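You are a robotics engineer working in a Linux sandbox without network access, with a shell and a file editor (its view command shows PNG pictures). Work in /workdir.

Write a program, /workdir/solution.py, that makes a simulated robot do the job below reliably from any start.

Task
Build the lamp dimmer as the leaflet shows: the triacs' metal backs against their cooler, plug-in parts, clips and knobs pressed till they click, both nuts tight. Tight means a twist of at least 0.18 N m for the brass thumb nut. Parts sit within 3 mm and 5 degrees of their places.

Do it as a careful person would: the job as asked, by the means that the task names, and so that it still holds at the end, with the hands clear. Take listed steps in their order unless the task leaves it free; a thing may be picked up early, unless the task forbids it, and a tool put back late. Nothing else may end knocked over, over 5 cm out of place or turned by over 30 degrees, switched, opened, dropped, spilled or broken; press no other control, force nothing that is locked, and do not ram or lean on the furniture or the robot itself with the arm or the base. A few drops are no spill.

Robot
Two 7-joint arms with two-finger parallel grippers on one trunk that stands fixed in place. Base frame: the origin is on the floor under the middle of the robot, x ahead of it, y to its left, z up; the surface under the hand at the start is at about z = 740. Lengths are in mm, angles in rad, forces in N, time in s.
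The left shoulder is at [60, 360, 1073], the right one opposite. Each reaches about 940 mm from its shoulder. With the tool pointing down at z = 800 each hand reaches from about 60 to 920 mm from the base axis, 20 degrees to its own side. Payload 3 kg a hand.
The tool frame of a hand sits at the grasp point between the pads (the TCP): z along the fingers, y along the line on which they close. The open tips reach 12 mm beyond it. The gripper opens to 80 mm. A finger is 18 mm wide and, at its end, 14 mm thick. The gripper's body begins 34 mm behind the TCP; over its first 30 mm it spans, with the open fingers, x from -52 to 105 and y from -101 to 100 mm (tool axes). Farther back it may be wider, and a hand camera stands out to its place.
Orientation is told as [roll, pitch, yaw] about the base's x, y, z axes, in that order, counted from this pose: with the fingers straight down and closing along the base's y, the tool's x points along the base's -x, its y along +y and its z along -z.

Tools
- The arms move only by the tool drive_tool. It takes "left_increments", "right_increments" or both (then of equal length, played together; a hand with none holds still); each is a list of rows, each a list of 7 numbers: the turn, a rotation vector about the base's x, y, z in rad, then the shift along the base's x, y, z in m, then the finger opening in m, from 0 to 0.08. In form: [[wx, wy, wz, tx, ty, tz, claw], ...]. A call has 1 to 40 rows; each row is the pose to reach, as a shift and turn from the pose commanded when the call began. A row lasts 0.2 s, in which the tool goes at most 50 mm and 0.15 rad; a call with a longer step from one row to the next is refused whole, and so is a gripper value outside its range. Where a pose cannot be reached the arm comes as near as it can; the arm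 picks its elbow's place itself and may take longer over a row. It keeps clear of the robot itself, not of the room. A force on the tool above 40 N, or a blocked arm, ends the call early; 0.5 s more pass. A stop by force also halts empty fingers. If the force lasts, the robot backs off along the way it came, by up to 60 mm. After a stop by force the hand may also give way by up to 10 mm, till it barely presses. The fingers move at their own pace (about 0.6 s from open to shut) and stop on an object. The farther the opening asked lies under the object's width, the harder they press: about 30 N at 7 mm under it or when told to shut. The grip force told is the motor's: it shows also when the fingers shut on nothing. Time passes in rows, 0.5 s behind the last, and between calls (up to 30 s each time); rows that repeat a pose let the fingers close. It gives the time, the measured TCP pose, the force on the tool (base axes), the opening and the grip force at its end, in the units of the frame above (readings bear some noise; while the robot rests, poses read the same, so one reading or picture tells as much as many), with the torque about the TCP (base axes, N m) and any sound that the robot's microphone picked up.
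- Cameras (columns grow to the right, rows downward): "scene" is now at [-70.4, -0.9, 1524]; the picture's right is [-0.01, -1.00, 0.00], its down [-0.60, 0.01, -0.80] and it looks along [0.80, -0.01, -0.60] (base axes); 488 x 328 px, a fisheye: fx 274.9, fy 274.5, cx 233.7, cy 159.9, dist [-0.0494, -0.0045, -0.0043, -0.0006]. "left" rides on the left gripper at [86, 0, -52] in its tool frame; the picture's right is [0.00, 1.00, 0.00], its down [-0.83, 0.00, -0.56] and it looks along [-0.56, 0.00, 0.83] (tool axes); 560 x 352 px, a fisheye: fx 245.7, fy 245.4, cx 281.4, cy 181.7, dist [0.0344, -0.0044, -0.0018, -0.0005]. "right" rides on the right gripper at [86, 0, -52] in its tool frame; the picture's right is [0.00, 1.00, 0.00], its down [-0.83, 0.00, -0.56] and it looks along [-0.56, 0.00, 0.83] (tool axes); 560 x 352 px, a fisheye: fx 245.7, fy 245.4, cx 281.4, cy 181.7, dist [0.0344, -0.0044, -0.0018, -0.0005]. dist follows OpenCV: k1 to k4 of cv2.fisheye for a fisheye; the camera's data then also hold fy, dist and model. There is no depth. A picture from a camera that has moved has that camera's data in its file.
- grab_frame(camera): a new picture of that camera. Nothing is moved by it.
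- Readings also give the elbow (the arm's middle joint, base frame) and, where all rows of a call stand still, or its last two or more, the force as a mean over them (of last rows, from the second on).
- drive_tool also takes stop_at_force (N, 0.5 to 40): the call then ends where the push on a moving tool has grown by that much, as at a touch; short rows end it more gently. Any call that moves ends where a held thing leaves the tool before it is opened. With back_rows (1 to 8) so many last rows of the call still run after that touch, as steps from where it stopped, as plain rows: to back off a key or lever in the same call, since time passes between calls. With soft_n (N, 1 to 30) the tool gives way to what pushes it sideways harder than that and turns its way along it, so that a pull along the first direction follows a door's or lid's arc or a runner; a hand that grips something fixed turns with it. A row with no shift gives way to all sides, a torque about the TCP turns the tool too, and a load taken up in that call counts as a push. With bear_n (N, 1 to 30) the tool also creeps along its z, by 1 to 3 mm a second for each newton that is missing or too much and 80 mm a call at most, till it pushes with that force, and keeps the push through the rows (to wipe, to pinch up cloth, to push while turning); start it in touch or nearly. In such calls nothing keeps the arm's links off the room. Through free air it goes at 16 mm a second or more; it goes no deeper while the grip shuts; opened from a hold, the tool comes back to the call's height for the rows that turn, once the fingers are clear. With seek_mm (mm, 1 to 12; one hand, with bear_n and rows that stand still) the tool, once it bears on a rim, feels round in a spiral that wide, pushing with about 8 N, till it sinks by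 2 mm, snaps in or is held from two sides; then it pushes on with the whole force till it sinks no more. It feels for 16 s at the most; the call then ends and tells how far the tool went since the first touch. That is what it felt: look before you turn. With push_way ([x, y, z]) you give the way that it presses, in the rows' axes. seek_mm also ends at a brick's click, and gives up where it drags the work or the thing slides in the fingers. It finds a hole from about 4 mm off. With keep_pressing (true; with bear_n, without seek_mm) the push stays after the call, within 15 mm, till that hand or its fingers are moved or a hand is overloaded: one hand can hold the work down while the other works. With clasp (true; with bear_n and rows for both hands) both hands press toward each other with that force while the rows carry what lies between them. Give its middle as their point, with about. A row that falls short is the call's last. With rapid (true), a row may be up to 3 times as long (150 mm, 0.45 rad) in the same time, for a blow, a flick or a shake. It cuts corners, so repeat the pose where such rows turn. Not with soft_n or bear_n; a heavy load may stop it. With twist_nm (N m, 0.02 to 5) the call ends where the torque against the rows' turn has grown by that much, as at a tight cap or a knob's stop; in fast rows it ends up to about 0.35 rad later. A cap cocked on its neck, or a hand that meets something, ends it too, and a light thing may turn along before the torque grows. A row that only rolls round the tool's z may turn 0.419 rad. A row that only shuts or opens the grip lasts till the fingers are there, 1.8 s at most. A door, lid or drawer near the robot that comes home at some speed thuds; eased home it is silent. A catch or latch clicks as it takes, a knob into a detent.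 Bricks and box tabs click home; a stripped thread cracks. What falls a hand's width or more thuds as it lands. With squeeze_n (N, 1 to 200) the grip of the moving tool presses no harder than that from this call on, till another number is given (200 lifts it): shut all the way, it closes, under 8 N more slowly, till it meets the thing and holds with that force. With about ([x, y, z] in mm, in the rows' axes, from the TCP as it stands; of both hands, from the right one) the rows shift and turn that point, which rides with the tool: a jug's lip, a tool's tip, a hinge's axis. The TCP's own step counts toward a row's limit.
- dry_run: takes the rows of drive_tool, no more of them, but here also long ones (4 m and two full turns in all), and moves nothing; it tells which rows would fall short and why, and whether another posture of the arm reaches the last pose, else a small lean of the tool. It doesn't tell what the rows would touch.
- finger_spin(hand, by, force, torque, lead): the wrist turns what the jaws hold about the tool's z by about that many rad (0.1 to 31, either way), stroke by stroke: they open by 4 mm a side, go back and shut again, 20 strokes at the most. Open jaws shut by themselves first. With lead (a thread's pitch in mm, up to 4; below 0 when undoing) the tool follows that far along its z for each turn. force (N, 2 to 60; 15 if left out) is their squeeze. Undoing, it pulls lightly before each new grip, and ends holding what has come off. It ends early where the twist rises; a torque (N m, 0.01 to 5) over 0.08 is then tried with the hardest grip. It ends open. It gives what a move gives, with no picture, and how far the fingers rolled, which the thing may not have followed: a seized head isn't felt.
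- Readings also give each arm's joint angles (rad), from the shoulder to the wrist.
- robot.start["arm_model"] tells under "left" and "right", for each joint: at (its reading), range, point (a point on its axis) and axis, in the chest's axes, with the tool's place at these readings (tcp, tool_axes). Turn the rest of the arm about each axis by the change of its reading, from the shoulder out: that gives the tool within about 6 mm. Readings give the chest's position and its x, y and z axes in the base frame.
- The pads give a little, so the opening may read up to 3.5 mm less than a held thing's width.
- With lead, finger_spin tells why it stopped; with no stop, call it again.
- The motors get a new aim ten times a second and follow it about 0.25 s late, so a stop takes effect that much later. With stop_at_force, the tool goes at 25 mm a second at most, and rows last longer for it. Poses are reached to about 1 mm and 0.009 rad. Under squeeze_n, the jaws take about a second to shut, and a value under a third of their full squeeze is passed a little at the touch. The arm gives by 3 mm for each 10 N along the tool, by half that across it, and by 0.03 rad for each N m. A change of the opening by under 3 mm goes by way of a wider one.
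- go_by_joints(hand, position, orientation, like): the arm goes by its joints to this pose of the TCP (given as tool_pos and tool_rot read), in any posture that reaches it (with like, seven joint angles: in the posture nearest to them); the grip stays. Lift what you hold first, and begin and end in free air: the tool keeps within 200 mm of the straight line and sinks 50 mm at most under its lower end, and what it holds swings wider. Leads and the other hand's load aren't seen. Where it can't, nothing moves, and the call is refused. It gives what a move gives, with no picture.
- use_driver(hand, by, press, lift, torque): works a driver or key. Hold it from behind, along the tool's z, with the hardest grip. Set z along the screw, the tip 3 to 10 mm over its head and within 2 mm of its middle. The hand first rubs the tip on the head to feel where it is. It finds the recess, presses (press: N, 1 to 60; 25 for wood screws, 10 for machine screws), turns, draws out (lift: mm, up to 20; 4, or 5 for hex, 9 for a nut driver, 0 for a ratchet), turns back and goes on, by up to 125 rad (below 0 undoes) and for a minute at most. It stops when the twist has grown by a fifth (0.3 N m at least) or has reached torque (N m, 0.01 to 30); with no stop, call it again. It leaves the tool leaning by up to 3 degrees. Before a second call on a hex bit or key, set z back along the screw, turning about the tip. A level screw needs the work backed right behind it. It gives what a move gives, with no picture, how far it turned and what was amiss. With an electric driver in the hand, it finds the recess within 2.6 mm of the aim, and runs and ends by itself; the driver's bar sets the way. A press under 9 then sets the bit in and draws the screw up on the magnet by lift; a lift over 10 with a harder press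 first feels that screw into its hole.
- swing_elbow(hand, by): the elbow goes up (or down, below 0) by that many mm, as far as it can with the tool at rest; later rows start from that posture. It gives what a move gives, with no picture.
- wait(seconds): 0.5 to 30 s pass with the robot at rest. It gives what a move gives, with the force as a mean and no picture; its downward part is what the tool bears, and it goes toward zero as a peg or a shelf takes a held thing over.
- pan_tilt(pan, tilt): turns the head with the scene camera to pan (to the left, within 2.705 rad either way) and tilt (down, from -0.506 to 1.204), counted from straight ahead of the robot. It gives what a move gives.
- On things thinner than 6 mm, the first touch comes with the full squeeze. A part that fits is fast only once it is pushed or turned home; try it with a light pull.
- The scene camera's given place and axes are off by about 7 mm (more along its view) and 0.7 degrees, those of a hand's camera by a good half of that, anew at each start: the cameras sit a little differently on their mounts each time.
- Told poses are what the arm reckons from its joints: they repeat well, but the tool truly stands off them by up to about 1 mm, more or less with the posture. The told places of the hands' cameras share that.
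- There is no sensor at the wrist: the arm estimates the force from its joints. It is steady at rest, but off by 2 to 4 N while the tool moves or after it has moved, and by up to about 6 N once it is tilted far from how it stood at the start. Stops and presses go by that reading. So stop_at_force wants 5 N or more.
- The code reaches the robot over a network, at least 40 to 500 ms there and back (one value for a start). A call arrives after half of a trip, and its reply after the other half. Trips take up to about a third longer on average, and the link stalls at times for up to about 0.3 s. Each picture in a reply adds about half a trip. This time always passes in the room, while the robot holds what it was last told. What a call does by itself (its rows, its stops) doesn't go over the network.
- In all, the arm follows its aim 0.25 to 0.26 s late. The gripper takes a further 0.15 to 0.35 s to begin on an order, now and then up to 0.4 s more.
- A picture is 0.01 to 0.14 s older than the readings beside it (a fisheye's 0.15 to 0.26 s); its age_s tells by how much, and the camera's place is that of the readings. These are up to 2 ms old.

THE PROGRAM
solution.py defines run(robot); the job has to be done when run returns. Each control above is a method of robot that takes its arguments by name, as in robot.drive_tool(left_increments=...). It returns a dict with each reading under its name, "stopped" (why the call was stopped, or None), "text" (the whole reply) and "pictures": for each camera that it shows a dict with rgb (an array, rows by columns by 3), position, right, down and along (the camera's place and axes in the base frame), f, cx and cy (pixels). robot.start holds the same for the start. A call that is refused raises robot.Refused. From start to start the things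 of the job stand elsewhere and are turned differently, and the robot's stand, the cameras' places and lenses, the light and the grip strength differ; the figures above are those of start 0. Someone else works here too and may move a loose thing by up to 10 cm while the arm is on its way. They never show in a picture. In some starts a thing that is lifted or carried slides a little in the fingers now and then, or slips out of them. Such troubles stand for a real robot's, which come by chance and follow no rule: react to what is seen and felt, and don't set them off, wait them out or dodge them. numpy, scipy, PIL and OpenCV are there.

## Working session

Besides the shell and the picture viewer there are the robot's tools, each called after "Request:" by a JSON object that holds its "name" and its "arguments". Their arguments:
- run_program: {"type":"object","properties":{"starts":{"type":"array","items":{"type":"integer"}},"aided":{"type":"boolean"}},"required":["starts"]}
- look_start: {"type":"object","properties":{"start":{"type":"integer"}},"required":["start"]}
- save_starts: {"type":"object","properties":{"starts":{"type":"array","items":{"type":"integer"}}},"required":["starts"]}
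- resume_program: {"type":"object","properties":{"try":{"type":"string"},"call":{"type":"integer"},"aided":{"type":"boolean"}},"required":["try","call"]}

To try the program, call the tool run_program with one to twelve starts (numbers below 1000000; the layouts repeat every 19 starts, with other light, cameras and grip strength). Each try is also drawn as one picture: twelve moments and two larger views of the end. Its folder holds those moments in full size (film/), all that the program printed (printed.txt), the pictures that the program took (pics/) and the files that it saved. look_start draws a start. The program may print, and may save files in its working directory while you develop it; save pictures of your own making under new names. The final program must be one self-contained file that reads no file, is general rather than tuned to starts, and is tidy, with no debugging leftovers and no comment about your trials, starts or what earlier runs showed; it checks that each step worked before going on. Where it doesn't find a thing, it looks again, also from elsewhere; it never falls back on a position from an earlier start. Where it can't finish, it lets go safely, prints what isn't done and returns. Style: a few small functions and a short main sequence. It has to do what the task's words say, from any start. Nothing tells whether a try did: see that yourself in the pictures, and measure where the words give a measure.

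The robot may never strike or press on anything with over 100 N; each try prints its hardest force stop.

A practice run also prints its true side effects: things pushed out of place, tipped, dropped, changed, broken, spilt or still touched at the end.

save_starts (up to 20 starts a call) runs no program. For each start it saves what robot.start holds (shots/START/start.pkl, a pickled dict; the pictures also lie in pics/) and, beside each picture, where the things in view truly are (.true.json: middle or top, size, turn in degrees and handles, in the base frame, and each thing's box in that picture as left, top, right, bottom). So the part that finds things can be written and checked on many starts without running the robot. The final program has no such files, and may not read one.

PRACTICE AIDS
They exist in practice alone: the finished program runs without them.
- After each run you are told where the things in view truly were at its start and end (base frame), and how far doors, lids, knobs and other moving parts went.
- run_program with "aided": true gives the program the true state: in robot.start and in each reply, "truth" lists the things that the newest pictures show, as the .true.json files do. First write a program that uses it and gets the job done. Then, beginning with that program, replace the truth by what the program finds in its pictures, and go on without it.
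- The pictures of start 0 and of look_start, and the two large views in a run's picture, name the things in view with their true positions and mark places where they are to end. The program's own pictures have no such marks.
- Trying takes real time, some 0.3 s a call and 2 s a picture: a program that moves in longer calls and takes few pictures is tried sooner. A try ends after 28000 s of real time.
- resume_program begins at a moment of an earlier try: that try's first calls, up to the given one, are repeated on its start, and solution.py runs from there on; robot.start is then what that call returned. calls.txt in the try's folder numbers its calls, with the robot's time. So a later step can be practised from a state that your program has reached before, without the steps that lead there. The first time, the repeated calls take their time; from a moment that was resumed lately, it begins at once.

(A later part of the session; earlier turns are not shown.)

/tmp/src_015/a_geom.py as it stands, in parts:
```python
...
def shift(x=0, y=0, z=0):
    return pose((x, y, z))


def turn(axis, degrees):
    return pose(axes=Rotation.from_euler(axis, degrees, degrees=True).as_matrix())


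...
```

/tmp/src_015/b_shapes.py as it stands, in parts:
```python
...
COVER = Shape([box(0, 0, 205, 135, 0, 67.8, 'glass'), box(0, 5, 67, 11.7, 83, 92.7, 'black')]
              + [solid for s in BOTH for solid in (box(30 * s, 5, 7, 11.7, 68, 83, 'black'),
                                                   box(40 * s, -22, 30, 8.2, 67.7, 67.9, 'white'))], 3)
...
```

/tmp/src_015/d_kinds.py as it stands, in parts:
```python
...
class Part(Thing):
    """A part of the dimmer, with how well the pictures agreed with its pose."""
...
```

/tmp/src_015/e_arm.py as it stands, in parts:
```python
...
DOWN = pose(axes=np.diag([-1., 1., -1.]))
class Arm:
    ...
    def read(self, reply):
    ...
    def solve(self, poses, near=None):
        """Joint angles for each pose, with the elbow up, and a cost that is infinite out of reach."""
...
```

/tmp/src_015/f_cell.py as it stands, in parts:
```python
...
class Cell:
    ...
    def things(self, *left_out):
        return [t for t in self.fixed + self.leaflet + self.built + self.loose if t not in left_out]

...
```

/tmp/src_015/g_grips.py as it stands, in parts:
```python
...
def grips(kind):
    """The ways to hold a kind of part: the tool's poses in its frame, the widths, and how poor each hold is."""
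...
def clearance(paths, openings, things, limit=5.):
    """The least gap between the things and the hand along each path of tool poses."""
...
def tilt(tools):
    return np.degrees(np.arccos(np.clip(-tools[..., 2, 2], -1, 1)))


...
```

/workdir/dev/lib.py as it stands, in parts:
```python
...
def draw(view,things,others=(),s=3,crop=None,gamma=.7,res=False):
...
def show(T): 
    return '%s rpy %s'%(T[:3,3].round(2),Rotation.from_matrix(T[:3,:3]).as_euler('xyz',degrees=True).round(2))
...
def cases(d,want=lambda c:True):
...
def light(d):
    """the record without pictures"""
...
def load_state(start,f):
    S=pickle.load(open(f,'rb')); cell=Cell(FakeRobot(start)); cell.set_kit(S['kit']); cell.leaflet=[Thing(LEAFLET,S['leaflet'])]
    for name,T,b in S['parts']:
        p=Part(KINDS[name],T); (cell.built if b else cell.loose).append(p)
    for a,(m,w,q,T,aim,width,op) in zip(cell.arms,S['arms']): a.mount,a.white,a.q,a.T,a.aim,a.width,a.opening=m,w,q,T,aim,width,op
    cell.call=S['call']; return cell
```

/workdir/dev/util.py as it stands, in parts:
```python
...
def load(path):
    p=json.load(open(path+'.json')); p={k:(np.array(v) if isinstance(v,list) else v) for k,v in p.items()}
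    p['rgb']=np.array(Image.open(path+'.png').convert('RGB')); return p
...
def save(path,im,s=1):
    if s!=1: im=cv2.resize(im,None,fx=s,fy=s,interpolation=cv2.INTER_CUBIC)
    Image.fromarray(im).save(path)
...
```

Request:
{"name": "run_program", "arguments": {"starts": [5,6,8,10,13,15,17], "aided": true}}

```text
start 5: the program ran to its end; ended at 1867 s after 954 calls; force stops 0; side effects: none; picture: runs/015_start5/film.png
truly, at the start (base frame, mm): dimmer board middle [721.0, -177.0, 795.0], turned 122.0 degrees; triac cooler middle [535.0, -229.0, 760.0], turned -77.0 degrees; dimmer cover middle [719.0, 412.0, 793.0], turned -167.0 degrees; power triac middle [490.0, -95.0, 766.0], turned -90.0 degrees; power triac middle [490.0, -140.0, 766.0], turned -90.0 degrees; spring clip middle [550.0, -95.0, 763.0], turned -90.0 degrees; spring clip middle [592.0, -147.0, 761.0], turned 129.0 degrees; ring choke middle [427.0, 408.0, 747.0], turned 77.0 degrees; ring choke middle [460.0, 70.0, 755.0], turned 77.0 degrees; mains capacitor middle [706.0, 109.0, 753.0], turned 78.0 degrees; mains capacitor middle [759.0, 281.0, 752.0], turned 32.0 degrees; plug-in fuse middle [528.0, 440.0, 753.0], turned -85.0 degrees; brass thumb nut middle [443.0, -114.0, 749.0], turned -150.0 degrees; brass thumb nut middle [443.0, -373.0, 747.0], turned -1.0 degrees; dimmer knob middle [661.0, 229.0, 756.0], turned 156.0 degrees; dimmer knob middle [574.0, 252.0, 756.0], turned 163.0 degrees
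truly, at the end (base frame, mm): dimmer board middle [605.0, 65.0, 805.0], turned -90.0 degrees; triac cooler middle [646.0, 66.0, 784.0], turned -90.0 degrees; dimmer cover middle [604.0, 66.0, 806.0], turned -90.0 degrees; power triac middle [631.0, 44.0, 789.0], turned -90.0 degrees; power triac middle [631.0, 88.0, 789.0], turned -90.0 degrees; spring clip middle [632.0, 44.0, 805.0], turned -90.0 degrees; spring clip middle [632.0, 88.0, 805.0], turned 90.0 degrees; ring choke middle [601.0, 7.0, 791.0], turned 90.0 degrees; ring choke middle [602.0, 123.0, 790.0], turned 90.0 degrees; mains capacitor middle [594.0, 44.0, 785.0], turned 90.0 degrees; plug-in fuse middle [562.0, 66.0, 784.0], turned -90.0 degrees; brass thumb nut middle [604.0, -19.0, 834.0], turned -130.0 degrees; brass thumb nut middle [605.0, 151.0, 834.0], turned -27.0 degrees; dimmer knob middle [562.0, 25.0, 838.0], turned 38.0 degrees; dimmer knob middle [562.0, 105.0, 838.0], turned 129.0 degrees; dimmer base middle [604.0, 66.0, 792.0], turned -90.0 degrees
Starting again with the choke: the choke cannot be handed over as it sits
Starting again with the capacitor: the capacitor is not where it was
Starting again with the capacitor: the capacitor had no room to be taken
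cpu 172 s, 332 MB

start 6: the program ran to its end; ended at 2174 s after 937 calls; force stops 0; side effects: none; picture: runs/015_start6/film.png
truly, at the start (base frame, mm): dimmer board middle [775.0, -195.0, 795.0], turned -90.0 degrees; triac cooler middle [668.0, -306.0, 760.0], turned 46.0 degrees; dimmer cover middle [783.0, 269.0, 794.0], turned -1.0 degrees; power triac middle [590.0, -95.0, 766.0], turned -90.0 degrees; power triac middle [590.0, -140.0, 766.0], turned -90.0 degrees; spring clip middle [609.0, -35.0, 761.0], turned -152.0 degrees; spring clip middle [633.0, -160.0, 761.0], turned 76.0 degrees; ring choke middle [539.0, -22.0, 747.0], turned -91.0 degrees; ring choke middle [816.0, 152.0, 755.0], turned -28.0 degrees; mains capacitor middle [626.0, 348.0, 753.0], turned -78.0 degrees; mains capacitor middle [557.0, 395.0, 753.0], turned 58.0 degrees; plug-in fuse middle [661.0, 450.0, 751.0], turned -103.0 degrees; brass thumb nut middle [590.0, -200.0, 755.0], turned 90.0 degrees; brass thumb nut middle [541.0, -231.0, 747.0], turned -90.0 degrees; dimmer knob middle [653.0, 225.0, 756.0], turned -90.0 degrees; dimmer knob middle [632.0, 303.0, 756.0], turned 77.0 degrees
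truly, at the end (base frame, mm): dimmer board middle [705.0, 65.0, 805.0], turned -90.0 degrees; triac cooler middle [747.0, 65.0, 784.0], turned -90.0 degrees; dimmer cover middle [705.0, 66.0, 806.0], turned -90.0 degrees; power triac middle [731.0, 86.0, 788.0], turned -90.0 degrees; spring clip middle [733.0, 43.0, 805.0], turned -90.0 degrees; spring clip middle [733.0, 87.0, 805.0], turned 90.0 degrees; ring choke middle [702.0, 7.0, 790.0], turned 90.0 degrees; ring choke middle [702.0, 123.0, 790.0], turned 90.0 degrees; mains capacitor middle [694.0, 86.0, 785.0], turned -90.0 degrees; mains capacitor middle [694.0, 44.0, 785.0], turned -90.0 degrees; plug-in fuse middle [662.0, 65.0, 785.0], turned -90.0 degrees; brass thumb nut middle [705.0, -20.0, 834.0], turned 120.0 degrees; brass thumb nut middle [705.0, 150.0, 834.0], turned -167.0 degrees; dimmer knob middle [662.0, 105.0, 838.0], turned 169.0 degrees; dimmer knob middle [662.0, 25.0, 838.0], turned 82.0 degrees
Starting again with the choke: the choke had no room to be taken
Starting again with the choke: the choke had no room to be taken
Starting again with the choke: the choke had no room to be taken
Starting again with the choke: the fingers did not close on the choke as planned
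cpu 170 s, 348 MB

start 8: the program ran to its end; ended at 1665 s after 871 calls; force stops 0; side effects: none; picture: runs/015_start8/film.png
truly, at the start (base frame, mm): dimmer board middle [763.0, -99.0, 789.0], turned 87.0 degrees; triac cooler middle [565.0, -264.0, 767.0], turned -70.0 degrees; dimmer cover middle [667.0, 429.0, 794.0], turned 137.0 degrees; power triac middle [490.0, -95.0, 766.0], turned -90.0 degrees; power triac middle [490.0, -140.0, 766.0], turned -90.0 degrees; spring clip middle [581.0, -106.0, 761.0], turned -45.0 degrees; spring clip middle [531.0, -136.0, 761.0], turned -180.0 degrees; ring choke middle [715.0, 212.0, 755.0], turned -117.0 degrees; ring choke middle [456.0, 468.0, 747.0], turned 118.0 degrees; mains capacitor middle [473.0, 131.0, 753.0], turned -56.0 degrees; mains capacitor middle [455.0, 260.0, 753.0], turned 100.0 degrees; plug-in fuse middle [719.0, 165.0, 753.0], turned -90.0 degrees; brass thumb nut middle [541.0, -349.0, 747.0], turned 32.0 degrees; brass thumb nut middle [564.0, -408.0, 747.0], turned -130.0 degrees; dimmer knob middle [564.0, 201.0, 756.0], turned 75.0 degrees; dimmer knob middle [537.0, 261.0, 756.0], turned -142.0 degrees
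truly, at the end (base frame, mm): dimmer board middle [605.0, 64.0, 805.0], turned -90.0 degrees; triac cooler middle [647.0, 64.0, 784.0], turned -90.0 degrees; dimmer cover middle [606.0, 65.0, 806.0], turned -90.0 degrees; power triac middle [631.0, 43.0, 789.0], turned -90.0 degrees; spring clip middle [633.0, 42.0, 805.0], turned 89.0 degrees; spring clip middle [633.0, 86.0, 805.0], turned 90.0 degrees; ring choke middle [601.0, 122.0, 790.0], turned 90.0 degrees; ring choke middle [602.0, 6.0, 790.0], turned -90.0 degrees; mains capacitor middle [594.0, 85.0, 785.0], turned 90.0 degrees; mains capacitor middle [594.0, 44.0, 785.0], turned -90.0 degrees; plug-in fuse middle [562.0, 65.0, 784.0], turned -90.0 degrees; brass thumb nut middle [605.0, -20.0, 834.0], turned -24.0 degrees; brass thumb nut middle [605.0, 150.0, 834.0], turned -85.0 degrees; dimmer knob middle [562.0, 104.0, 838.0], turned 42.0 degrees; dimmer knob middle [562.0, 24.0, 838.0], turned 140.0 degrees; dimmer base middle [605.0, 65.0, 792.0], turned -90.0 degrees
cpu 154 s, 311 MB

start 10: the program ran to its end; ended at 2123 s after 1153 calls; force stops 0; side effects: none; picture: runs/015_start10/film.png
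truly, at the start (base frame, mm): dimmer board middle [773.0, -234.0, 795.0], turned -58.0 degrees; triac cooler middle [601.0, -309.0, 764.0], turned -75.0 degrees; dimmer cover middle [717.0, 325.0, 794.0], turned -90.0 degrees; power triac middle [540.0, -95.0, 766.0], turned -90.0 degrees; power triac middle [540.0, -140.0, 766.0], turned -90.0 degrees; spring clip middle [576.0, -89.0, 761.0], turned -11.0 degrees; spring clip middle [640.0, -143.0, 761.0], turned 117.0 degrees; ring choke middle [802.0, 133.0, 755.0], turned 72.0 degrees; ring choke middle [834.0, 205.0, 747.0], turned 34.0 degrees; mains capacitor middle [575.0, 465.0, 745.0], turned -9.0 degrees; mains capacitor middle [673.0, 466.0, 745.0], turned -172.0 degrees; plug-in fuse middle [536.0, 44.0, 753.0], turned 10.0 degrees; brass thumb nut middle [512.0, -173.0, 755.0], turned -93.0 degrees; brass thumb nut middle [507.0, -297.0, 755.0], turned -13.0 degrees; dimmer knob middle [603.0, 225.0, 756.0], turned -90.0 degrees; dimmer knob middle [599.0, 313.0, 756.0], turned -150.0 degrees
truly, at the end (base frame, mm): dimmer board middle [655.0, 64.0, 805.0], turned -90.0 degrees; triac cooler middle [696.0, 64.0, 784.0], turned -90.0 degrees; dimmer cover middle [654.0, 65.0, 806.0], turned -90.0 degrees; power triac middle [681.0, 42.0, 788.0], turned -89.0 degrees; power triac middle [681.0, 87.0, 789.0], turned -90.0 degrees; spring clip middle [683.0, 42.0, 805.0], turned -87.0 degrees; spring clip middle [683.0, 86.0, 805.0], turned 91.0 degrees; ring choke middle [652.0, 122.0, 790.0], turned 90.0 degrees; ring choke middle [651.0, 6.0, 791.0], turned 90.0 degrees; mains capacitor middle [644.0, 86.0, 785.0], turned 90.0 degrees; mains capacitor middle [644.0, 43.0, 785.0], turned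 90.0 degrees; plug-in fuse middle [612.0, 65.0, 784.0], turned -90.0 degrees; brass thumb nut middle [655.0, -20.0, 834.0], turned -174.0 degrees; brass thumb nut middle [655.0, 150.0, 834.0], turned -45.0 degrees; dimmer knob middle [612.0, 105.0, 838.0], turned 169.0 degrees; dimmer knob middle [612.0, 25.0, 838.0], turned 151.0 degrees
Starting again with the triac: the triac has slid too far in the fingers
Starting again with the choke: the choke had no room to be taken
Starting again with the choke: the choke had no room to be taken
Starting again with the choke: the choke had no room to be taken
Starting again with the choke: the choke had no room to be taken
Starting again with the capacitor: the capacitor had no room to be taken
Starting again with the cover: the left arm did not get there: stopped (left hand): the held thing left the tool; the commanded pose is now the measured one
Starting again with the nut: the right arm did not get there: stopped (right hand): the held thing left the tool; the commanded pose is now the measured one
Starting again with the nut: the hands cannot meet
cpu 209 s, 317 MB

start 13: the program ran to its end; ended at 1635 s after 987 calls; force stops 0; side effects: none; picture: runs/015_start13/film.png
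truly, at the start (base frame, mm): dimmer board middle [796.0, -362.0, 792.0], turned -77.0 degrees; triac cooler middle [568.0, -294.0, 770.0], turned 4.0 degrees; dimmer cover middle [717.0, 225.0, 794.0], turned -90.0 degrees; power triac middle [540.0, -195.0, 766.0], turned -90.0 degrees; power triac middle [540.0, -240.0, 766.0], turned -90.0 degrees; spring clip middle [601.0, -168.0, 761.0], turned 151.0 degrees; spring clip middle [578.0, -231.0, 761.0], turned 103.0 degrees; ring choke middle [537.0, 341.0, 755.0], turned -12.0 degrees; ring choke middle [474.0, 276.0, 747.0], turned -36.0 degrees; mains capacitor middle [823.0, 159.0, 745.0], turned -164.0 degrees; mains capacitor middle [487.0, 166.0, 745.0], turned -19.0 degrees; plug-in fuse middle [528.0, 2.0, 753.0], turned -160.0 degrees; brass thumb nut middle [474.0, -327.0, 747.0], turned -155.0 degrees; brass thumb nut middle [489.0, -378.0, 747.0], turned 58.0 degrees; dimmer knob middle [603.0, 125.0, 756.0], turned -90.0 degrees; dimmer knob middle [600.0, 198.0, 756.0], turned 37.0 degrees
truly, at the end (base frame, mm): dimmer board middle [656.0, -34.0, 805.0], turned -90.0 degrees; triac cooler middle [697.0, -34.0, 784.0], turned -90.0 degrees; dimmer cover middle [771.0, 307.0, 793.0], turned -80.0 degrees; power triac middle [682.0, -56.0, 789.0], turned -90.0 degrees; power triac middle [682.0, -12.0, 789.0], turned -91.0 degrees; spring clip middle [683.0, -56.0, 805.0], turned 91.0 degrees; spring clip middle [683.0, -12.0, 805.0], turned -91.0 degrees; ring choke middle [652.0, -92.0, 790.0], turned -90.0 degrees; ring choke middle [652.0, 24.0, 790.0], turned 90.0 degrees; mains capacitor middle [826.0, 186.0, 745.0], turned 172.0 degrees; mains capacitor middle [645.0, -13.0, 785.0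], turned 90.0 degrees; plug-in fuse middle [613.0, -34.0, 784.0], turned -90.0 degrees; brass thumb nut middle [474.0, -327.0, 747.0], turned -155.0 degrees; brass thumb nut middle [489.0, -378.0, 747.0], turned 58.0 degrees; dimmer knob middle [603.0, 125.0, 756.0], turned -90.0 degrees; dimmer knob middle [600.0, 198.0, 756.0], turned 38.0 degrees
Starting again with the choke: the fingers did not close on the choke as planned
Starting again with the choke: no choke is to be seen
Starting again with the choke: the choke cannot be handed over as it sits
Starting again with the capacitor: the capacitor had no room to be taken
Starting again with the capacitor: the capacitor had no room to be taken
Starting again with the capacitor: the capacitor had no room to be taken
Starting again with the capacitor: the capacitor had no room to be taken
Starting again with the capacitor: the capacitor had no room to be taken
Starting again with the capacitor: the capacitor had no room to be taken
Giving up, as a capacitor could not be built in.
Not built in: capacitor, cover, nut, nut, knob, knob
cpu 277 s, 354 MB

start 15: the program ran to its end; ended at 1007 s after 528 calls; force stops 0; side effects: none; picture: runs/015_start15/film.png
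truly, at the start (base frame, mm): dimmer board middle [846.0, -261.0, 795.0], turned 104.0 degrees; triac cooler middle [699.0, -289.0, 771.0], turned 80.0 degrees; dimmer cover middle [882.0, 315.0, 793.0], turned 97.0 degrees; power triac middle [640.0, -145.0, 766.0], turned -90.0 degrees; power triac middle [640.0, -190.0, 766.0], turned -90.0 degrees; spring clip middle [735.0, -142.0, 761.0], turned -34.0 degrees; spring clip middle [741.0, -184.0, 761.0], turned 45.0 degrees; ring choke middle [774.0, 166.0, 755.0], turned 164.0 degrees; ring choke middle [687.0, 399.0, 754.0], turned -96.0 degrees; mains capacitor middle [632.0, 56.0, 753.0], turned 112.0 degrees; mains capacitor middle [750.0, 256.0, 753.0], turned -116.0 degrees; plug-in fuse middle [879.0, 156.0, 753.0], turned -73.0 degrees; brass thumb nut middle [644.0, -283.0, 755.0], turned -124.0 degrees; brass thumb nut middle [611.0, -409.0, 747.0], turned 175.0 degrees; dimmer knob middle [708.0, 212.0, 756.0], turned 160.0 degrees; dimmer knob middle [705.0, 257.0, 756.0], turned 167.0 degrees
truly, at the end (base frame, mm): dimmer board middle [756.0, 16.0, 805.0], turned -90.0 degrees; triac cooler middle [797.0, 16.0, 784.0], turned -90.0 degrees; dimmer cover middle [882.0, 315.0, 793.0], turned 97.0 degrees; power triac middle [782.0, -6.0, 789.0], turned -90.0 degrees; spring clip middle [784.0, -6.0, 805.0], turned -89.0 degrees; spring clip middle [784.0, 38.0, 805.0], turned 90.0 degrees; ring choke middle [753.0, 74.0, 790.0], turned -90.0 degrees; ring choke middle [752.0, -42.0, 790.0], turned -90.0 degrees; mains capacitor middle [632.0, 56.0, 753.0], turned 112.0 degrees; mains capacitor middle [750.0, 256.0, 753.0], turned -116.0 degrees; plug-in fuse middle [889.0, 148.0, 753.0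], turned -70.0 degrees; brass thumb nut middle [644.0, -283.0, 755.0], turned -124.0 degrees; brass thumb nut middle [611.0, -409.0, 747.0], turned 175.0 degrees; dimmer knob middle [708.0, 212.0, 756.0], turned 160.0 degrees; dimmer knob middle [705.0, 257.0, 756.0], turned 167.0 degrees
Starting again with the fuse: there is no way to get at the part
Starting again with the fuse: there is no way to get at the part
Starting again with the fuse: there is no way to get at the part
Starting again with the fuse: there is no way to get at the part
Starting again with the fuse: the fuse had no room to be taken
Starting again with the fuse: the fuse had no room to be taken
Giving up, as a fuse could not be built in.
Not built in: fuse, capacitor, capacitor, cover, nut, nut, knob, knob
cpu 275 s, 313 MB

start 17: the program ran to its end; ended at 1886 s after 930 calls; force stops 0; side effects: none; picture: runs/015_start17/film.png
truly, at the start (base frame, mm): dimmer board middle [678.0, -257.0, 795.0], turned -121.0 degrees; triac cooler middle [498.0, -235.0, 760.0], turned -126.0 degrees; dimmer cover middle [744.0, 392.0, 793.0], turned -12.0 degrees; power triac middle [490.0, -95.0, 766.0], turned -90.0 degrees; power triac middle [490.0, -140.0, 766.0], turned -90.0 degrees; spring clip middle [640.0, -98.0, 761.0], turned 58.0 degrees; spring clip middle [538.0, -134.0, 761.0], turned 90.0 degrees; ring choke middle [545.0, 411.0, 755.0], turned 167.0 degrees; ring choke middle [420.0, 237.0, 747.0], turned -159.0 degrees; mains capacitor middle [513.0, 451.0, 751.0], turned 88.0 degrees; mains capacitor middle [691.0, 269.0, 753.0], turned -125.0 degrees; plug-in fuse middle [496.0, 178.0, 753.0], turned -173.0 degrees; brass thumb nut middle [422.0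, -190.0, 747.0], turned -71.0 degrees; brass thumb nut middle [431.0, -264.0, 747.0], turned 105.0 degrees; dimmer knob middle [553.0, 225.0, 756.0], turned -90.0 degrees; dimmer knob middle [519.0, 361.0, 756.0], turned 25.0 degrees
truly, at the end (base frame, mm): dimmer board middle [605.0, 64.0, 805.0], turned -90.0 degrees; triac cooler middle [647.0, 64.0, 784.0], turned -90.0 degrees; dimmer cover middle [605.0, 65.0, 806.0], turned -91.0 degrees; power triac middle [631.0, 42.0, 789.0], turned -89.0 degrees; power triac middle [631.0, 87.0, 788.0], turned -89.0 degrees; spring clip middle [633.0, 42.0, 805.0], turned 91.0 degrees; spring clip middle [633.0, 86.0, 805.0], turned 92.0 degrees; ring choke middle [601.0, 6.0, 790.0], turned -90.0 degrees; ring choke middle [602.0, 122.0, 791.0], turned -90.0 degrees; mains capacitor middle [594.0, 85.0, 785.0], turned -90.0 degrees; mains capacitor middle [594.0, 44.0, 785.0], turned 90.0 degrees; plug-in fuse middle [562.0, 65.0, 784.0], turned -90.0 degrees; brass thumb nut middle [604.0, -20.0, 834.0], turned -103.0 degrees; brass thumb nut middle [605.0, 150.0, 834.0], turned 93.0 degrees; dimmer knob middle [562.0, 104.0, 838.0], turned 38.0 degrees; dimmer knob middle [562.0, 24.0, 838.0], turned 61.0 degrees
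Starting again with the capacitor: the capacitor does not sit in the fingers as it did
cpu 155 s, 304 MB
```

```bash
cd /workdir; cat > dev/lg.sh <<'E'
#!/bin/bash
# lg.sh RUN FROM TO : log lines between call numbers
awk -v a=$2 -v b=$3 '{n=substr($1,2)+0} n>=a && n<=b' runs/$1/log.txt | sed -E 's/ +/ /g' | cut -c1-${4:-150}
E
chmod +x dev/lg.sh; grep -n "CHOKE\|FUSE\|CAPACITOR" runs/015_start13/log.txt runs/015_start15/log.txt | cut -c1-80; dev/lg.sh 015_start15 420 530
```

```text
runs/015_start13/log.txt:87:[351] CHOKE [ t=552 ]
runs/015_start13/log.txt:107:[411] CHOKE [ t=641 ]
runs/015_start13/log.txt:154:[704] FUSE [ t=1144 ]
runs/015_start13/log.txt:177:[772] CAPACITOR [ t=1254 ]
runs/015_start13/log.txt:195:[829] CAPACITOR [ t=1336 ]
runs/015_start15/log.txt:89:[292] CHOKE [ t=462 ]
runs/015_start15/log.txt:107:[351] CHOKE [ t=549 ]
runs/015_start15/log.txt:126:[408] FUSE [ t=631 ]
[422] 70 study cover 1.3/0.59 [1856] true [-0.1, 0.0, 1.0] tilt 4/3
[422] TROUBLE there is no way to get at the part
[422] -- clear_hands
[430] 71 study fuse 3.0/0.72 [1511, 1288] true [0.0, -0.1, 1.1] tilt 90/89
[430] NO PLAN
[430] way_out None
[435] 72 study cover 2.1/0.65 [3112] true [0.0, 0.2, 0.7] tilt 4/4
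[435] TROUBLE there is no way to get at the part
[435] -- clear_hands
[442] 73 study fuse 0.8/0.63 [353, 280, 173] true [-0.0, -0.2, 0.0] tilt 90/91
[444] 74 study fuse 2.0/0.67 [956] true [0.1, -0.4, -0.1] tilt 90/91
[444] NO PLAN
[444] way_out None
[448] 75 study cover 1.4/0.57 [2033] true [-0.3, -0.5, 1.0] tilt 4/3
[448] TROUBLE there is no way to get at the part
[448] -- clear_hands
[483] SURVEY cove(-299,127) capa(-40,-122) capa(-240,-4) nut(424,-143) nut(297,-110) knob(-196,-46) knob(-241,-49) fuse(-140,124)
[489] 76 study fuse 3.1/0.71 [1562, 1272] true [0.7, -0.3, 1.2] tilt 90/88
[489] NO PLAN
[489] way_out None
[494] 77 study cover 2.1/0.63 [3110] true [0.1, -0.3, 0.6] tilt 4/4
[494] TROUBLE there is no way to get at the part
[494] -- clear_hands
[501] 78 study fuse 0.8/0.62 [361, 263] true [0.2, -0.3, -0.1] tilt 90/90
[503] 79 study fuse 2.0/0.67 [977, 740] true [0.3, -0.3, -0.2] tilt 90/89
[503] NO PLAN
[503] way_out ('left', array([ 5., 14., -0.]), 'h 7.6 tilt 24')
[503] -- shove
[509] TROUBLE the fuse had no room to be taken
[509] -- clear_hands
[517] 80 study fuse 3.1/0.69 [1547, 1254] true [-0.4, 0.6, -0.3] tilt 90/84
[517] NO PLAN
[517] way_out ('left', array([10., 11., -0.]), 'h 9.7 tilt 24')
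[517] -- shove
[524] TROUBLE the fuse had no room to be taken
[524] TROUBLE a fuse could not be built in
[524] -- clear_hands
```

```bash
cd /workdir; dev/lg.sh 015_start13 300 990 130 | grep -v "in_hand\|grasp [a-z]\{4,\}"
```

```text
[314] SURVEY cove(-259,62) nut(343,-165) chok(-310,-180) chok(-375,-118) capa(-201,-167) nut(292,-180) fuse(-36,-126) knob(-159,-5
[318] 41 study clip 3.1/0.55 [1322] true [-0.1, -0.4, 0.2] tilt 0/0
[318] plan 2.6+2.6 right w5/14 tilt 0 [ 0. -0. 30.] place tilt 0 [ 0. -0. 30.]
[328] grasp w 5.0 of 5 F [ 1. -0. 2.] g 32
[346] push 7 N went 16.2 of 19.6 off [0.9 0.5 1.4] F [-1. -1. 2.] w 5.0 stop snap
[347] push 15 N went 0.4 of 5.4 off [1.2 1. 1. ] F [-5. -2. 10.] w 5.0 
[351] 47 put_in clip 2.4/0.54 moved 1.2 mm 1.7 deg true [0.7, 0.4, 0.3] tilt 0/1
[351] misfit [0.1 0.6 0.1] 1.4 0.1099192733477139
[351] CHOKE [ t=552 ]
[357] 48 study choke 3.0/0.50 [2049] true [-0.5, 0.3, 0.2] tilt 93/94
[357] plan 4.4+4.6 right w28/37 tilt 4 [12. -0. 14.] -> left w25 place tilt 10 [-2. 0. 28.]
[369] grasp w 28.4 of 28 F [-1. -0. 4.] g 26
[370] -- hand_over
[385] grasp w 24.1 of 25 F [ 2. -1. 1.] g 28
[404] push 7 N went 5.4 of 14.9 off [-0.1 -0.4 7.5] F [-1. -0. 0.] w 24.1 stop 
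[405] push 15 N went 1.6 of 11.5 off [ 1.2 -1.1 5.9] F [-2. 0. 2.] w 24.1 stop 
[406] bear {'bear_n': 12, 'seek_mm': 3, 'push_way': [0, 0, -1], 'rest': 4} off [-0.3 -2. -0.5] [ 1. -0. 3.] ['heard: snap', 'stopp
[407] push 12 N went 0.0 of 1.5 off [-0.3 -2. -0.5] F [ 0. -0. 5.] w 24.1 
[411] 57 put_in choke 2.0/0.61 moved 1.9 mm 1.5 deg true [-0.7, 1.3, 0.3] tilt 2/1
[411] misfit [ 0.3 -0.4 -0. ] 1.1 -0.048521134836391866
[411] CHOKE [ t=641 ]
[417] 58 study choke 2.5/0.50 [1793, 1296] true [-0.1, -0.6, 0.4] tilt 93/93
[417] plan 4.2+4.9 left w28/37 tilt 3 [-12. 0. 14.] -> right w25 place tilt 10 [ 2. -0. 28.]
[427] TROUBLE the fingers did not close on the choke as planned
[427] grasp w 31.0 of 28 F [ 2. -0. 5.] g 28
[427] -- clear_hands
[436] 61 study choke -3.2/0.10 [-1365, -1587] true [96.7, 20.3, 34.0] tilt 91/130
[438] 62 study choke -3.1/0.15 [-1520, -1576, -1632] true [0.8, 21.9, 30.0] tilt 90/129
[470] SURVEY cove(-259,62) nut(342,-165) nut(291,-180) capa(-201,-167) fuse(-36,-126) knob(-159,-51) knob(-232,-54) capa(-193,168)
[502] SURVEY cove(-259,62) capa(-201,-167) nut(343,-164) fuse(-36,-126) nut(291,-180) knob(-159,-51) knob(-232,-54) capa(-385,-114
[508] 63 study choke 0.5/0.24 [308] true [-167.1, -131.7, 40.3] tilt 2/88
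[511] 64 study choke 0.2/0.23 [113] true [-166.4, -132.3, 42.6] tilt 2/93
[542] SURVEY cove(-259,62) nut(343,-165) capa(-201,-167) nut(292,-180) fuse(-37,-126) knob(-159,-51) knob(-232,-54) capa(-193,169)
[542] TROUBLE no choke is to be seen
[542] -- clear_hands
[576] SURVEY cove(-259,62) nut(342,-165) nut(291,-181) capa(-200,-167) chok(-385,-112) fuse(-36,-126) knob(-159,-51) knob(-232,-54
[581] 65 study choke 2.7/0.54 [1967] true [-0.9, -0.2, 0.2] tilt 93/94
[581] plan 4.9+4.7 left w28/37 tilt 28 [-12. 0. 14.] -> right w25 place tilt 10 [ 2. -0. 28.]
[591] grasp w 29.0 of 28 F [1. 2. 5.] g 27
[592] -- hand_over
[597] TROUBLE the choke cannot be handed over as it sits
[597] -- clear_hands
[601] -- put_down
[607] push 6 N went 12.9 of 33.0 off [-100.9 -42.7 -24.2] F [-1. -1. 4.] w 29.0 stop 
[644] SURVEY cove(-259,62) chok(99,-114) nut(342,-165) capa(-200,-167) nut(292,-180) fuse(-36,-126) knob(-159,-51) knob(-232,-54) 
[650] 69 study choke 3.1/0.58 [2014] true [-0.2, 0.3, 0.6] tilt 93/95
[650] plan 4.9+4.6 left w28/37 tilt 15 [-9. 0. -2.] -> right w25 place tilt 10 [ 2. -0. 28.]
[662] grasp w 27.1 of 28 F [-2. -0. 1.] g 28
[663] -- hand_over
[678] grasp w 24.1 of 25 F [-0. 0. 2.] g 27
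[699] push 7 N went 7.1 of 14.9 off [1. 0.6 5.8] F [-1. 0. 1.] w 24.1 stop 
[700] push 15 N went 5.7 of 9.8 off [0.4 0.7 0.1] F [-2. 2. 7.] w 24.1 snap
[704] 78 put_in choke 2.2/0.63 moved 0.4 mm 0.4 deg true [-0.4, -0.3, 0.3] tilt 1/0
[704] misfit [ 0.3 0.2 -0.1] 0.5 -0.06216037884598791
[704] FUSE [ t=1144 ]
[711] 79 study fuse 3.3/0.62 [1746] true [-0.5, 0.2, -0.4] tilt 90/93
[711] plan 2.3+4.6 left w18/27 tilt 3 [ -0. -13. 9.] -> right w24 place tilt 30 [ 0. 6. 12.]
[722] grasp w 17.2 of 18 F [-0. -1. 2.] g 30
[723] -- hand_over
[738] grasp w 23.4 of 24 F [-3. -1. 1.] g 27
[756] push 7 N went 6.0 of 14.8 off [ 0.7 -0.5 6.9] F [3. 2. 0.] w 23.4 stop 
[757] push 15 N went 4.0 of 10.9 off [0.7 0.7 2.9] F [-0. 1. 0.] w 23.4 stop 
[758] push 28 N went 0.2 of 10.9 off [0.8 0.8 2.7] F [-6. -5. 23.] w 23.4 
[760] misfit [0.9 0.7 3.2] 1.0 3.153150328825177
[764] 89 put_in fuse 2.6/0.52 moved 1.3 mm 0.5 deg true [0.6, 0.3, 0.4] tilt 1/1
[764] misfit [ 0.3 -0.4 2.6] 0.9 2.6051236889890106
[764] -- press_home
[771] push 15 N went 11.5 of 16.0 F [-4. -1. 8.] w 0.0 snap
[772] CAPACITOR [ t=1254 ]
[778] 90 study capac 3.9/0.73 [2318, 1947] true [-0.4, -0.1, -0.5] tilt 90/90
[778] plan 3.0+4.9 left w19/28 tilt 0 [ 0. 13. 10.] -> right w26 place tilt 10 [ 0. -3. 26.]
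[788] grasp w 17.8 of 19 F [-2. -1. 1.] g 27
[789] -- hand_over
[803] grasp w 25.4 of 26 F [-1. -1. 2.] g 27
[824] push 7 N went 9.5 of 15.1 off [ 0.1 -0.2 3.6] F [-2. 0. -0.] w 25.4 stop 
[825] push 15 N went 4.1 of 7.6 off [ 0.4 0.3 -0.5] F [-3. -1. 7.] w 25.4 snap
[829] 99 put_in capac 2.8/0.50 moved 1.2 mm 2.6 deg true [1.6, 0.5, 0.9] tilt 1/2
[829] misfit [-1. 0.4 -0.8] 2.3 -0.7556249292633765
[829] CAPACITOR [ t=1336 ]
[835] 100 study capac 4.0/0.79 [2350] true [-0.9, 0.2, -1.0] tilt 90/90
[835] NO PLAN
[835] way_out None
[840] 101 study cover 1.5/0.60 [2398] true [-0.8, -0.4, -0.1] tilt 0/1
[848] grasp w 11.9 of 12 F [-2. 0. 2.] g 28
[849] -- put_down
[852] push 6 N went 23.8 of 33.0 off [125.3 360.6 -32.6] F [-0. -0. -1.] w 11.9 stop 
[854] TROUBLE the capacitor had no room to be taken
[854] -- clear_hands
[862] 104 study capac 4.0/0.70 [2365] true [-0.8, 0.3, -0.7] tilt 90/90
[862] NO PLAN
[862] way_out ('left', array([-15., -3., -0.]), 'h -2.3 tilt 25')
[862] -- shove
[868] TROUBLE the capacitor had no room to be taken
[868] -- clear_hands
[876] 105 study capac 3.3/0.64 [1882, 1489] true [-1.0, 0.7, -0.9] tilt 90/88
[876] NO PLAN
[876] way_out ('left', array([-15., 3., -0.]), 'h -4.8 tilt 0')
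[876] -- shove
[883] TROUBLE the capacitor had no room to be taken
[883] -- clear_hands
[919] SURVEY cove(-340,115) nut(343,-165) nut(292,-180) knob(-159,-51) knob(-232,-54) capa(-209,169)
[924] 106 study capac 3.8/0.72 [2292] true [-0.1, -0.6, -0.9] tilt 90/90
[924] NO PLAN
[924] way_out None
[928] 107 study cover 1.6/0.59 [2365] true [-1.3, -0.6, 0.2] tilt 3/3
[938] grasp w 11.9 of 12 F [-2. -0. 1.] g 28
[939] -- put_down
[942] push 6 N went 23.4 of 33.0 off [103.1 361.5 -32.4] F [0. 0. 1.] w 11.9 stop 
[944] TROUBLE the capacitor had no room to be taken
[944] -- clear_hands
[951] 110 study capac 3.8/0.72 [2314] true [-0.6, -0.4, -0.6] tilt 90/90
[951] NO PLAN
[951] way_out ('left', array([-15., 3., -0.]), 'h 0.2 tilt 0')
[951] -- shove
[957] TROUBLE the capacitor had no room to be taken
[957] -- clear_hands
[964] 111 study capac 3.7/0.67 [2176, 1869] true [-0.1, -0.2, -0.1] tilt 90/90
[964] NO PLAN
[964] way_out None
[968] 112 study cover 1.7/0.54 [2448, 1877] true [-0.9, -1.1, 0.0] tilt 3/3
[978] grasp w 11.9 of 12 F [ 0. -0. -0.] g 29
[979] -- put_down
[982] push 6 N went 22.9 of 33.0 off [125.3 361.9 -31.9] F [-0. -1. -1.] w 11.9 stop 
[984] TROUBLE the capacitor had no room to be taken
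[984] TROUBLE a capacitor could not be built in
[984] -- clear_hands
```

```bash
cd /workdir; export OMP_NUM_THREADS=1 OPENBLAS_NUM_THREADS=1; cat > dev/full.py <<'E'
# full.py RUN n [RUN n ...]: the whole pictures of cases
exec(open('/workdir/dev/lib.py').read())
ims=[]
for r,n in zip(sys.argv[1::2],sys.argv[2::2]):
    for c in cases('runs/'+r,lambda c:c['n']==int(n) and c['what']!='survey'):
        for v in c['views'][-2:]:
            ims.append(draw(v,[Part(c['part'].kind,c['result'])],c['things'],s=1.5))
rows=[np.hstack(ims[i:i+2]+[0*ims[0]]*(2-len(ims[i:i+2]))) for i in range(0,len(ims),2)]
Image.fromarray(np.vstack(rows)).save('/tmp/o.png')
E
python3 dev/full.py 015_start13 100 015_start13 110 015_start15 71
```

```text
(no output)
```

View /tmp/o.png

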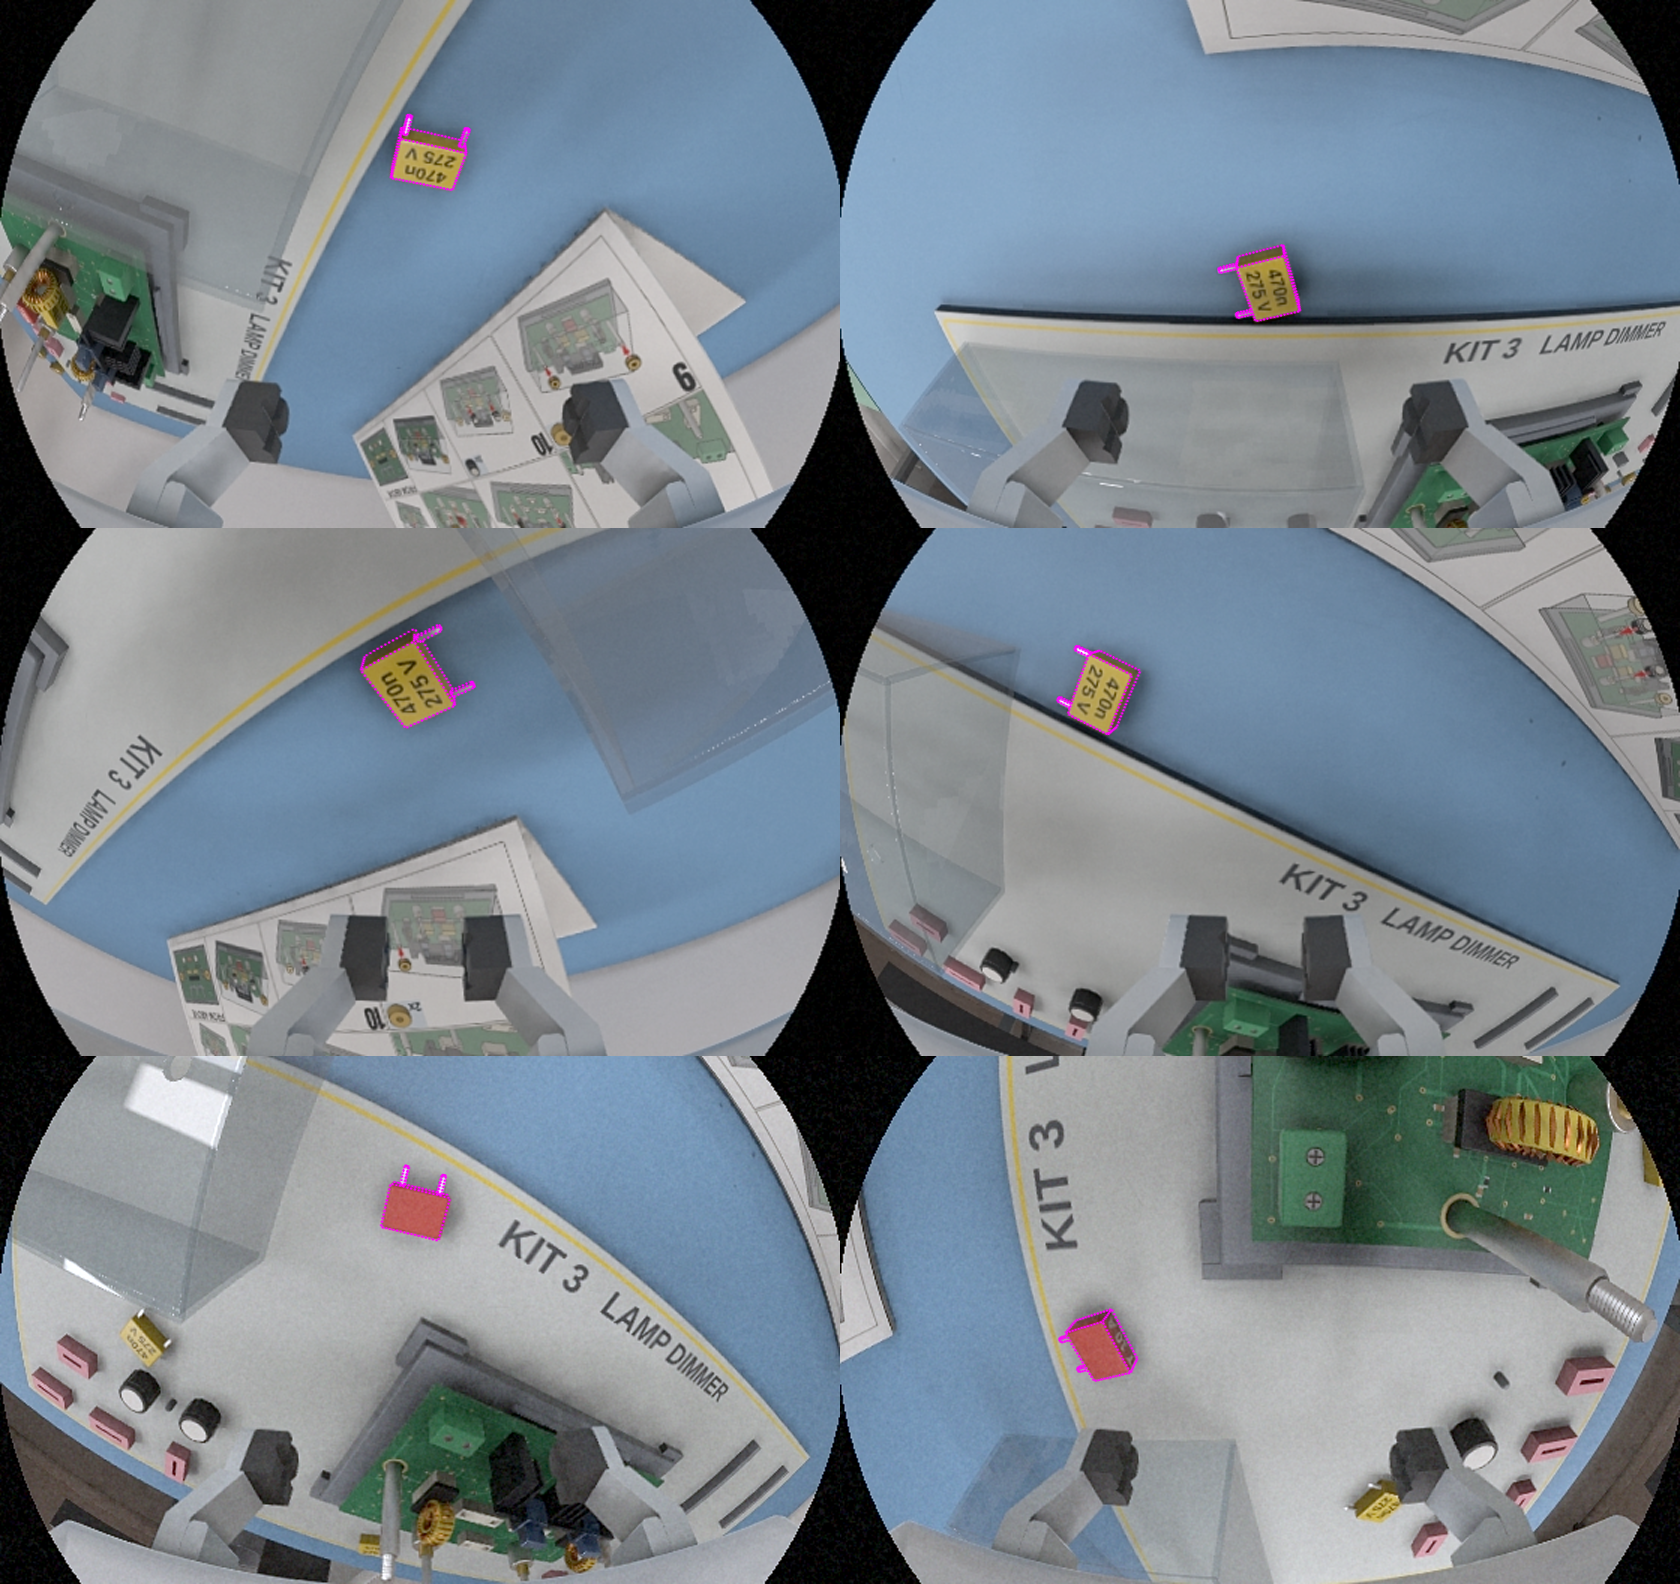

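```bash
cd /workdir; export OMP_NUM_THREADS=1 OPENBLAS_NUM_THREADS=1; cat > /tmp/t.py <<'E'
exec(open('/workdir/dev/lib.py').read())
start,calls=light('runs/015_start15')
cell=load_state(start,'runs/015_start15/state_08.pkl'); arm=cell.arms[0]
print(arm.limits.T); print(arm.pivots.round())
for z in (760,800,840,910):
  for yaw in (0,90,-90,180):
    r=np.arange(800,1000,5.); P=np.array([shift(x*np.cos(.349),x*np.sin(.349),z)@turn('z',yaw)@DOWN for x in r]); q,c=arm.solve(P); k=np.flatnonzero(np.isfinite(c))
    print(z,yaw,r[k[-1]] if len(k) else None,q[k[-1]] if len(k) else '')
print('leaflet',show(cell.leaflet[0].T),'kit',show(cell.kit))
qs=np.array([r['left_joint angles'] for n,k,r in calls if not isinstance(r,str) and 'left_joint angles' in r]); print(qs.min(0),qs.max(0))
cover=[p for p in cell.loose if p.shape is COVER][0]; print(show(cover.T))
G,w,c=grips(cover.kind); tools=cover.T@G; ok=tilt(tools)<55; tools=tools[ok]; w=w[ok]
paths=np.concatenate([tools[:, None] @ [shift(z=-back) for back in (0, 12, 30, 60)],[shift(z=up) for up in (30,70)] @ tools[:, None]], 1)
gap=clearance(paths,w+4,cell.things(cover),6); q,s=arm.solve(tools); s2=arm.solve(shift(z=70)@tools,q)[1]
print(len(tools),(gap>1).sum(),np.isfinite(s).sum(),np.isfinite(s2).sum(),((gap>1)&np.isfinite(s)).sum())
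E
python3 /tmp/t.py; python3 - <<'E'
import json,glob,pickle,numpy as np
for d in sorted(glob.glob('/workdir/shots/*'),key=lambda d:int(d.split('/')[-1])):
    T={}
    for f in glob.glob(d+'/pics/*.true.json'):
        j=json.load(open(f)); j=j if isinstance(j,list) else j.get('things',j)
        for t in j: T[(t['name'],tuple(t.get('centre',t.get('middle',[0]))))]=t
    far=[(n[:12],c[:2],round(np.hypot(c[0]-60,abs(c[1])-360))) for (n,c),t in T.items() if len(c)>1 and np.hypot(c[0]-60,abs(c[1])-360)>760]
    print(d.split('/')[-1],far)
E
```

```text
[[-2.86 -1.73 -2.86  0.1  -2.86 -0.58 -3.65]
 [ 2.86  1.73  2.86  3.04  2.86  3.12  2.08]]
[[  60.  360. 1073.]
 [  60.  360. 1073.]
 [  56.  361. 1389.]
 [ 136.  339. 1390.]
 [ 494.  242. 1260.]
 [ 494.  242. 1260.]
 [ 579.  219. 1154.]]
760 0 905.0 [ 0.06  1.3  -0.    0.76  0.    1.08  0.06]
760 90 905.0 [ 0.07  1.31 -0.    0.76  0.    1.08  1.63]
760 -90 905.0 [ 0.06  1.31  0.    0.76 -0.    1.08 -1.51]
760 180 905.0 [ 0.06  1.31  0.01  0.76 -0.01  1.08 -3.08]
800 0 910.0 [ 0.06  1.25 -0.    0.77  0.    1.13  0.06]
800 90 910.0 [ 0.06  1.25 -0.    0.77  0.    1.13  1.63]
800 -90 910.0 [ 0.06  1.25  0.    0.76 -0.    1.13 -1.51]
800 180 910.0 [ 0.06  1.25  0.01  0.76 -0.01  1.13 -3.08]
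840 0 915.0 [ 0.06  1.21 -0.    0.73  0.    1.2   0.06]
840 90 915.0 [ 0.06  1.21 -0.    0.73  0.    1.2   1.63]
840 -90 915.0 [ 0.06  1.21  0.    0.73 -0.    1.2  -1.51]
840 180 915.0 [ 0.06  1.21  0.01  0.72 -0.01  1.2  -3.08]
910 0 915.0 [ 0.06  1.12 -0.    0.71  0.    1.31  0.06]
910 90 915.0 [ 0.06  1.12 -0.    0.71  0.    1.31  1.63]
910 -90 915.0 [ 0.06  1.12  0.    0.71 -0.    1.31 -1.51]
910 180 915.0 [ 0.06  1.12  0.01  0.71 -0.    1.31 -3.08]
leaflet [1003.15  -60.37  739.72] rpy [  0.    -0.   -93.92] kit [755.04  15.26 747.72] rpy [  0.    -0.   -89.92]
[-0.16 -0.51 -0.09  0.7  -1.4  -0.17 -2.33] [0.65 1.31 0.26 2.69 1.44 1.43 1.73]
[879.11 313.08 745.28] rpy [ 3.33  1.49 96.77]
1568 1568 0 0 0
0 [('dimmer board', (826.0, -248.0), 774), ('dimmer cover', (842.0, 322.0), 783), ('ring choke', (810.0, -66.0), 806)]
1 [('dimmer board', (836.0, -297.0), 779)]
2 []
3 []
4 []
5 []
6 [('ring choke', (816.0, 152.0), 784)]
7 [('dimmer board', (863.0, -246.0), 811), ('mains capaci', (824.0, 219.0), 777)]
8 []
9 []
10 [('ring choke', (802.0, 133.0), 776), ('ring choke', (834.0, 205.0), 789)]
11 []
12 []
13 [('mains capaci', (823.0, 159.0), 789)]
14 []
15 [('dimmer board', (846.0, -261.0), 792), ('dimmer cover', (882.0, 315.0), 823), ('plug-in fuse', (879.0, 156.0), 844)]
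16 [('ring choke', (762.0, 9.0), 785)]
17 []
18 []
```

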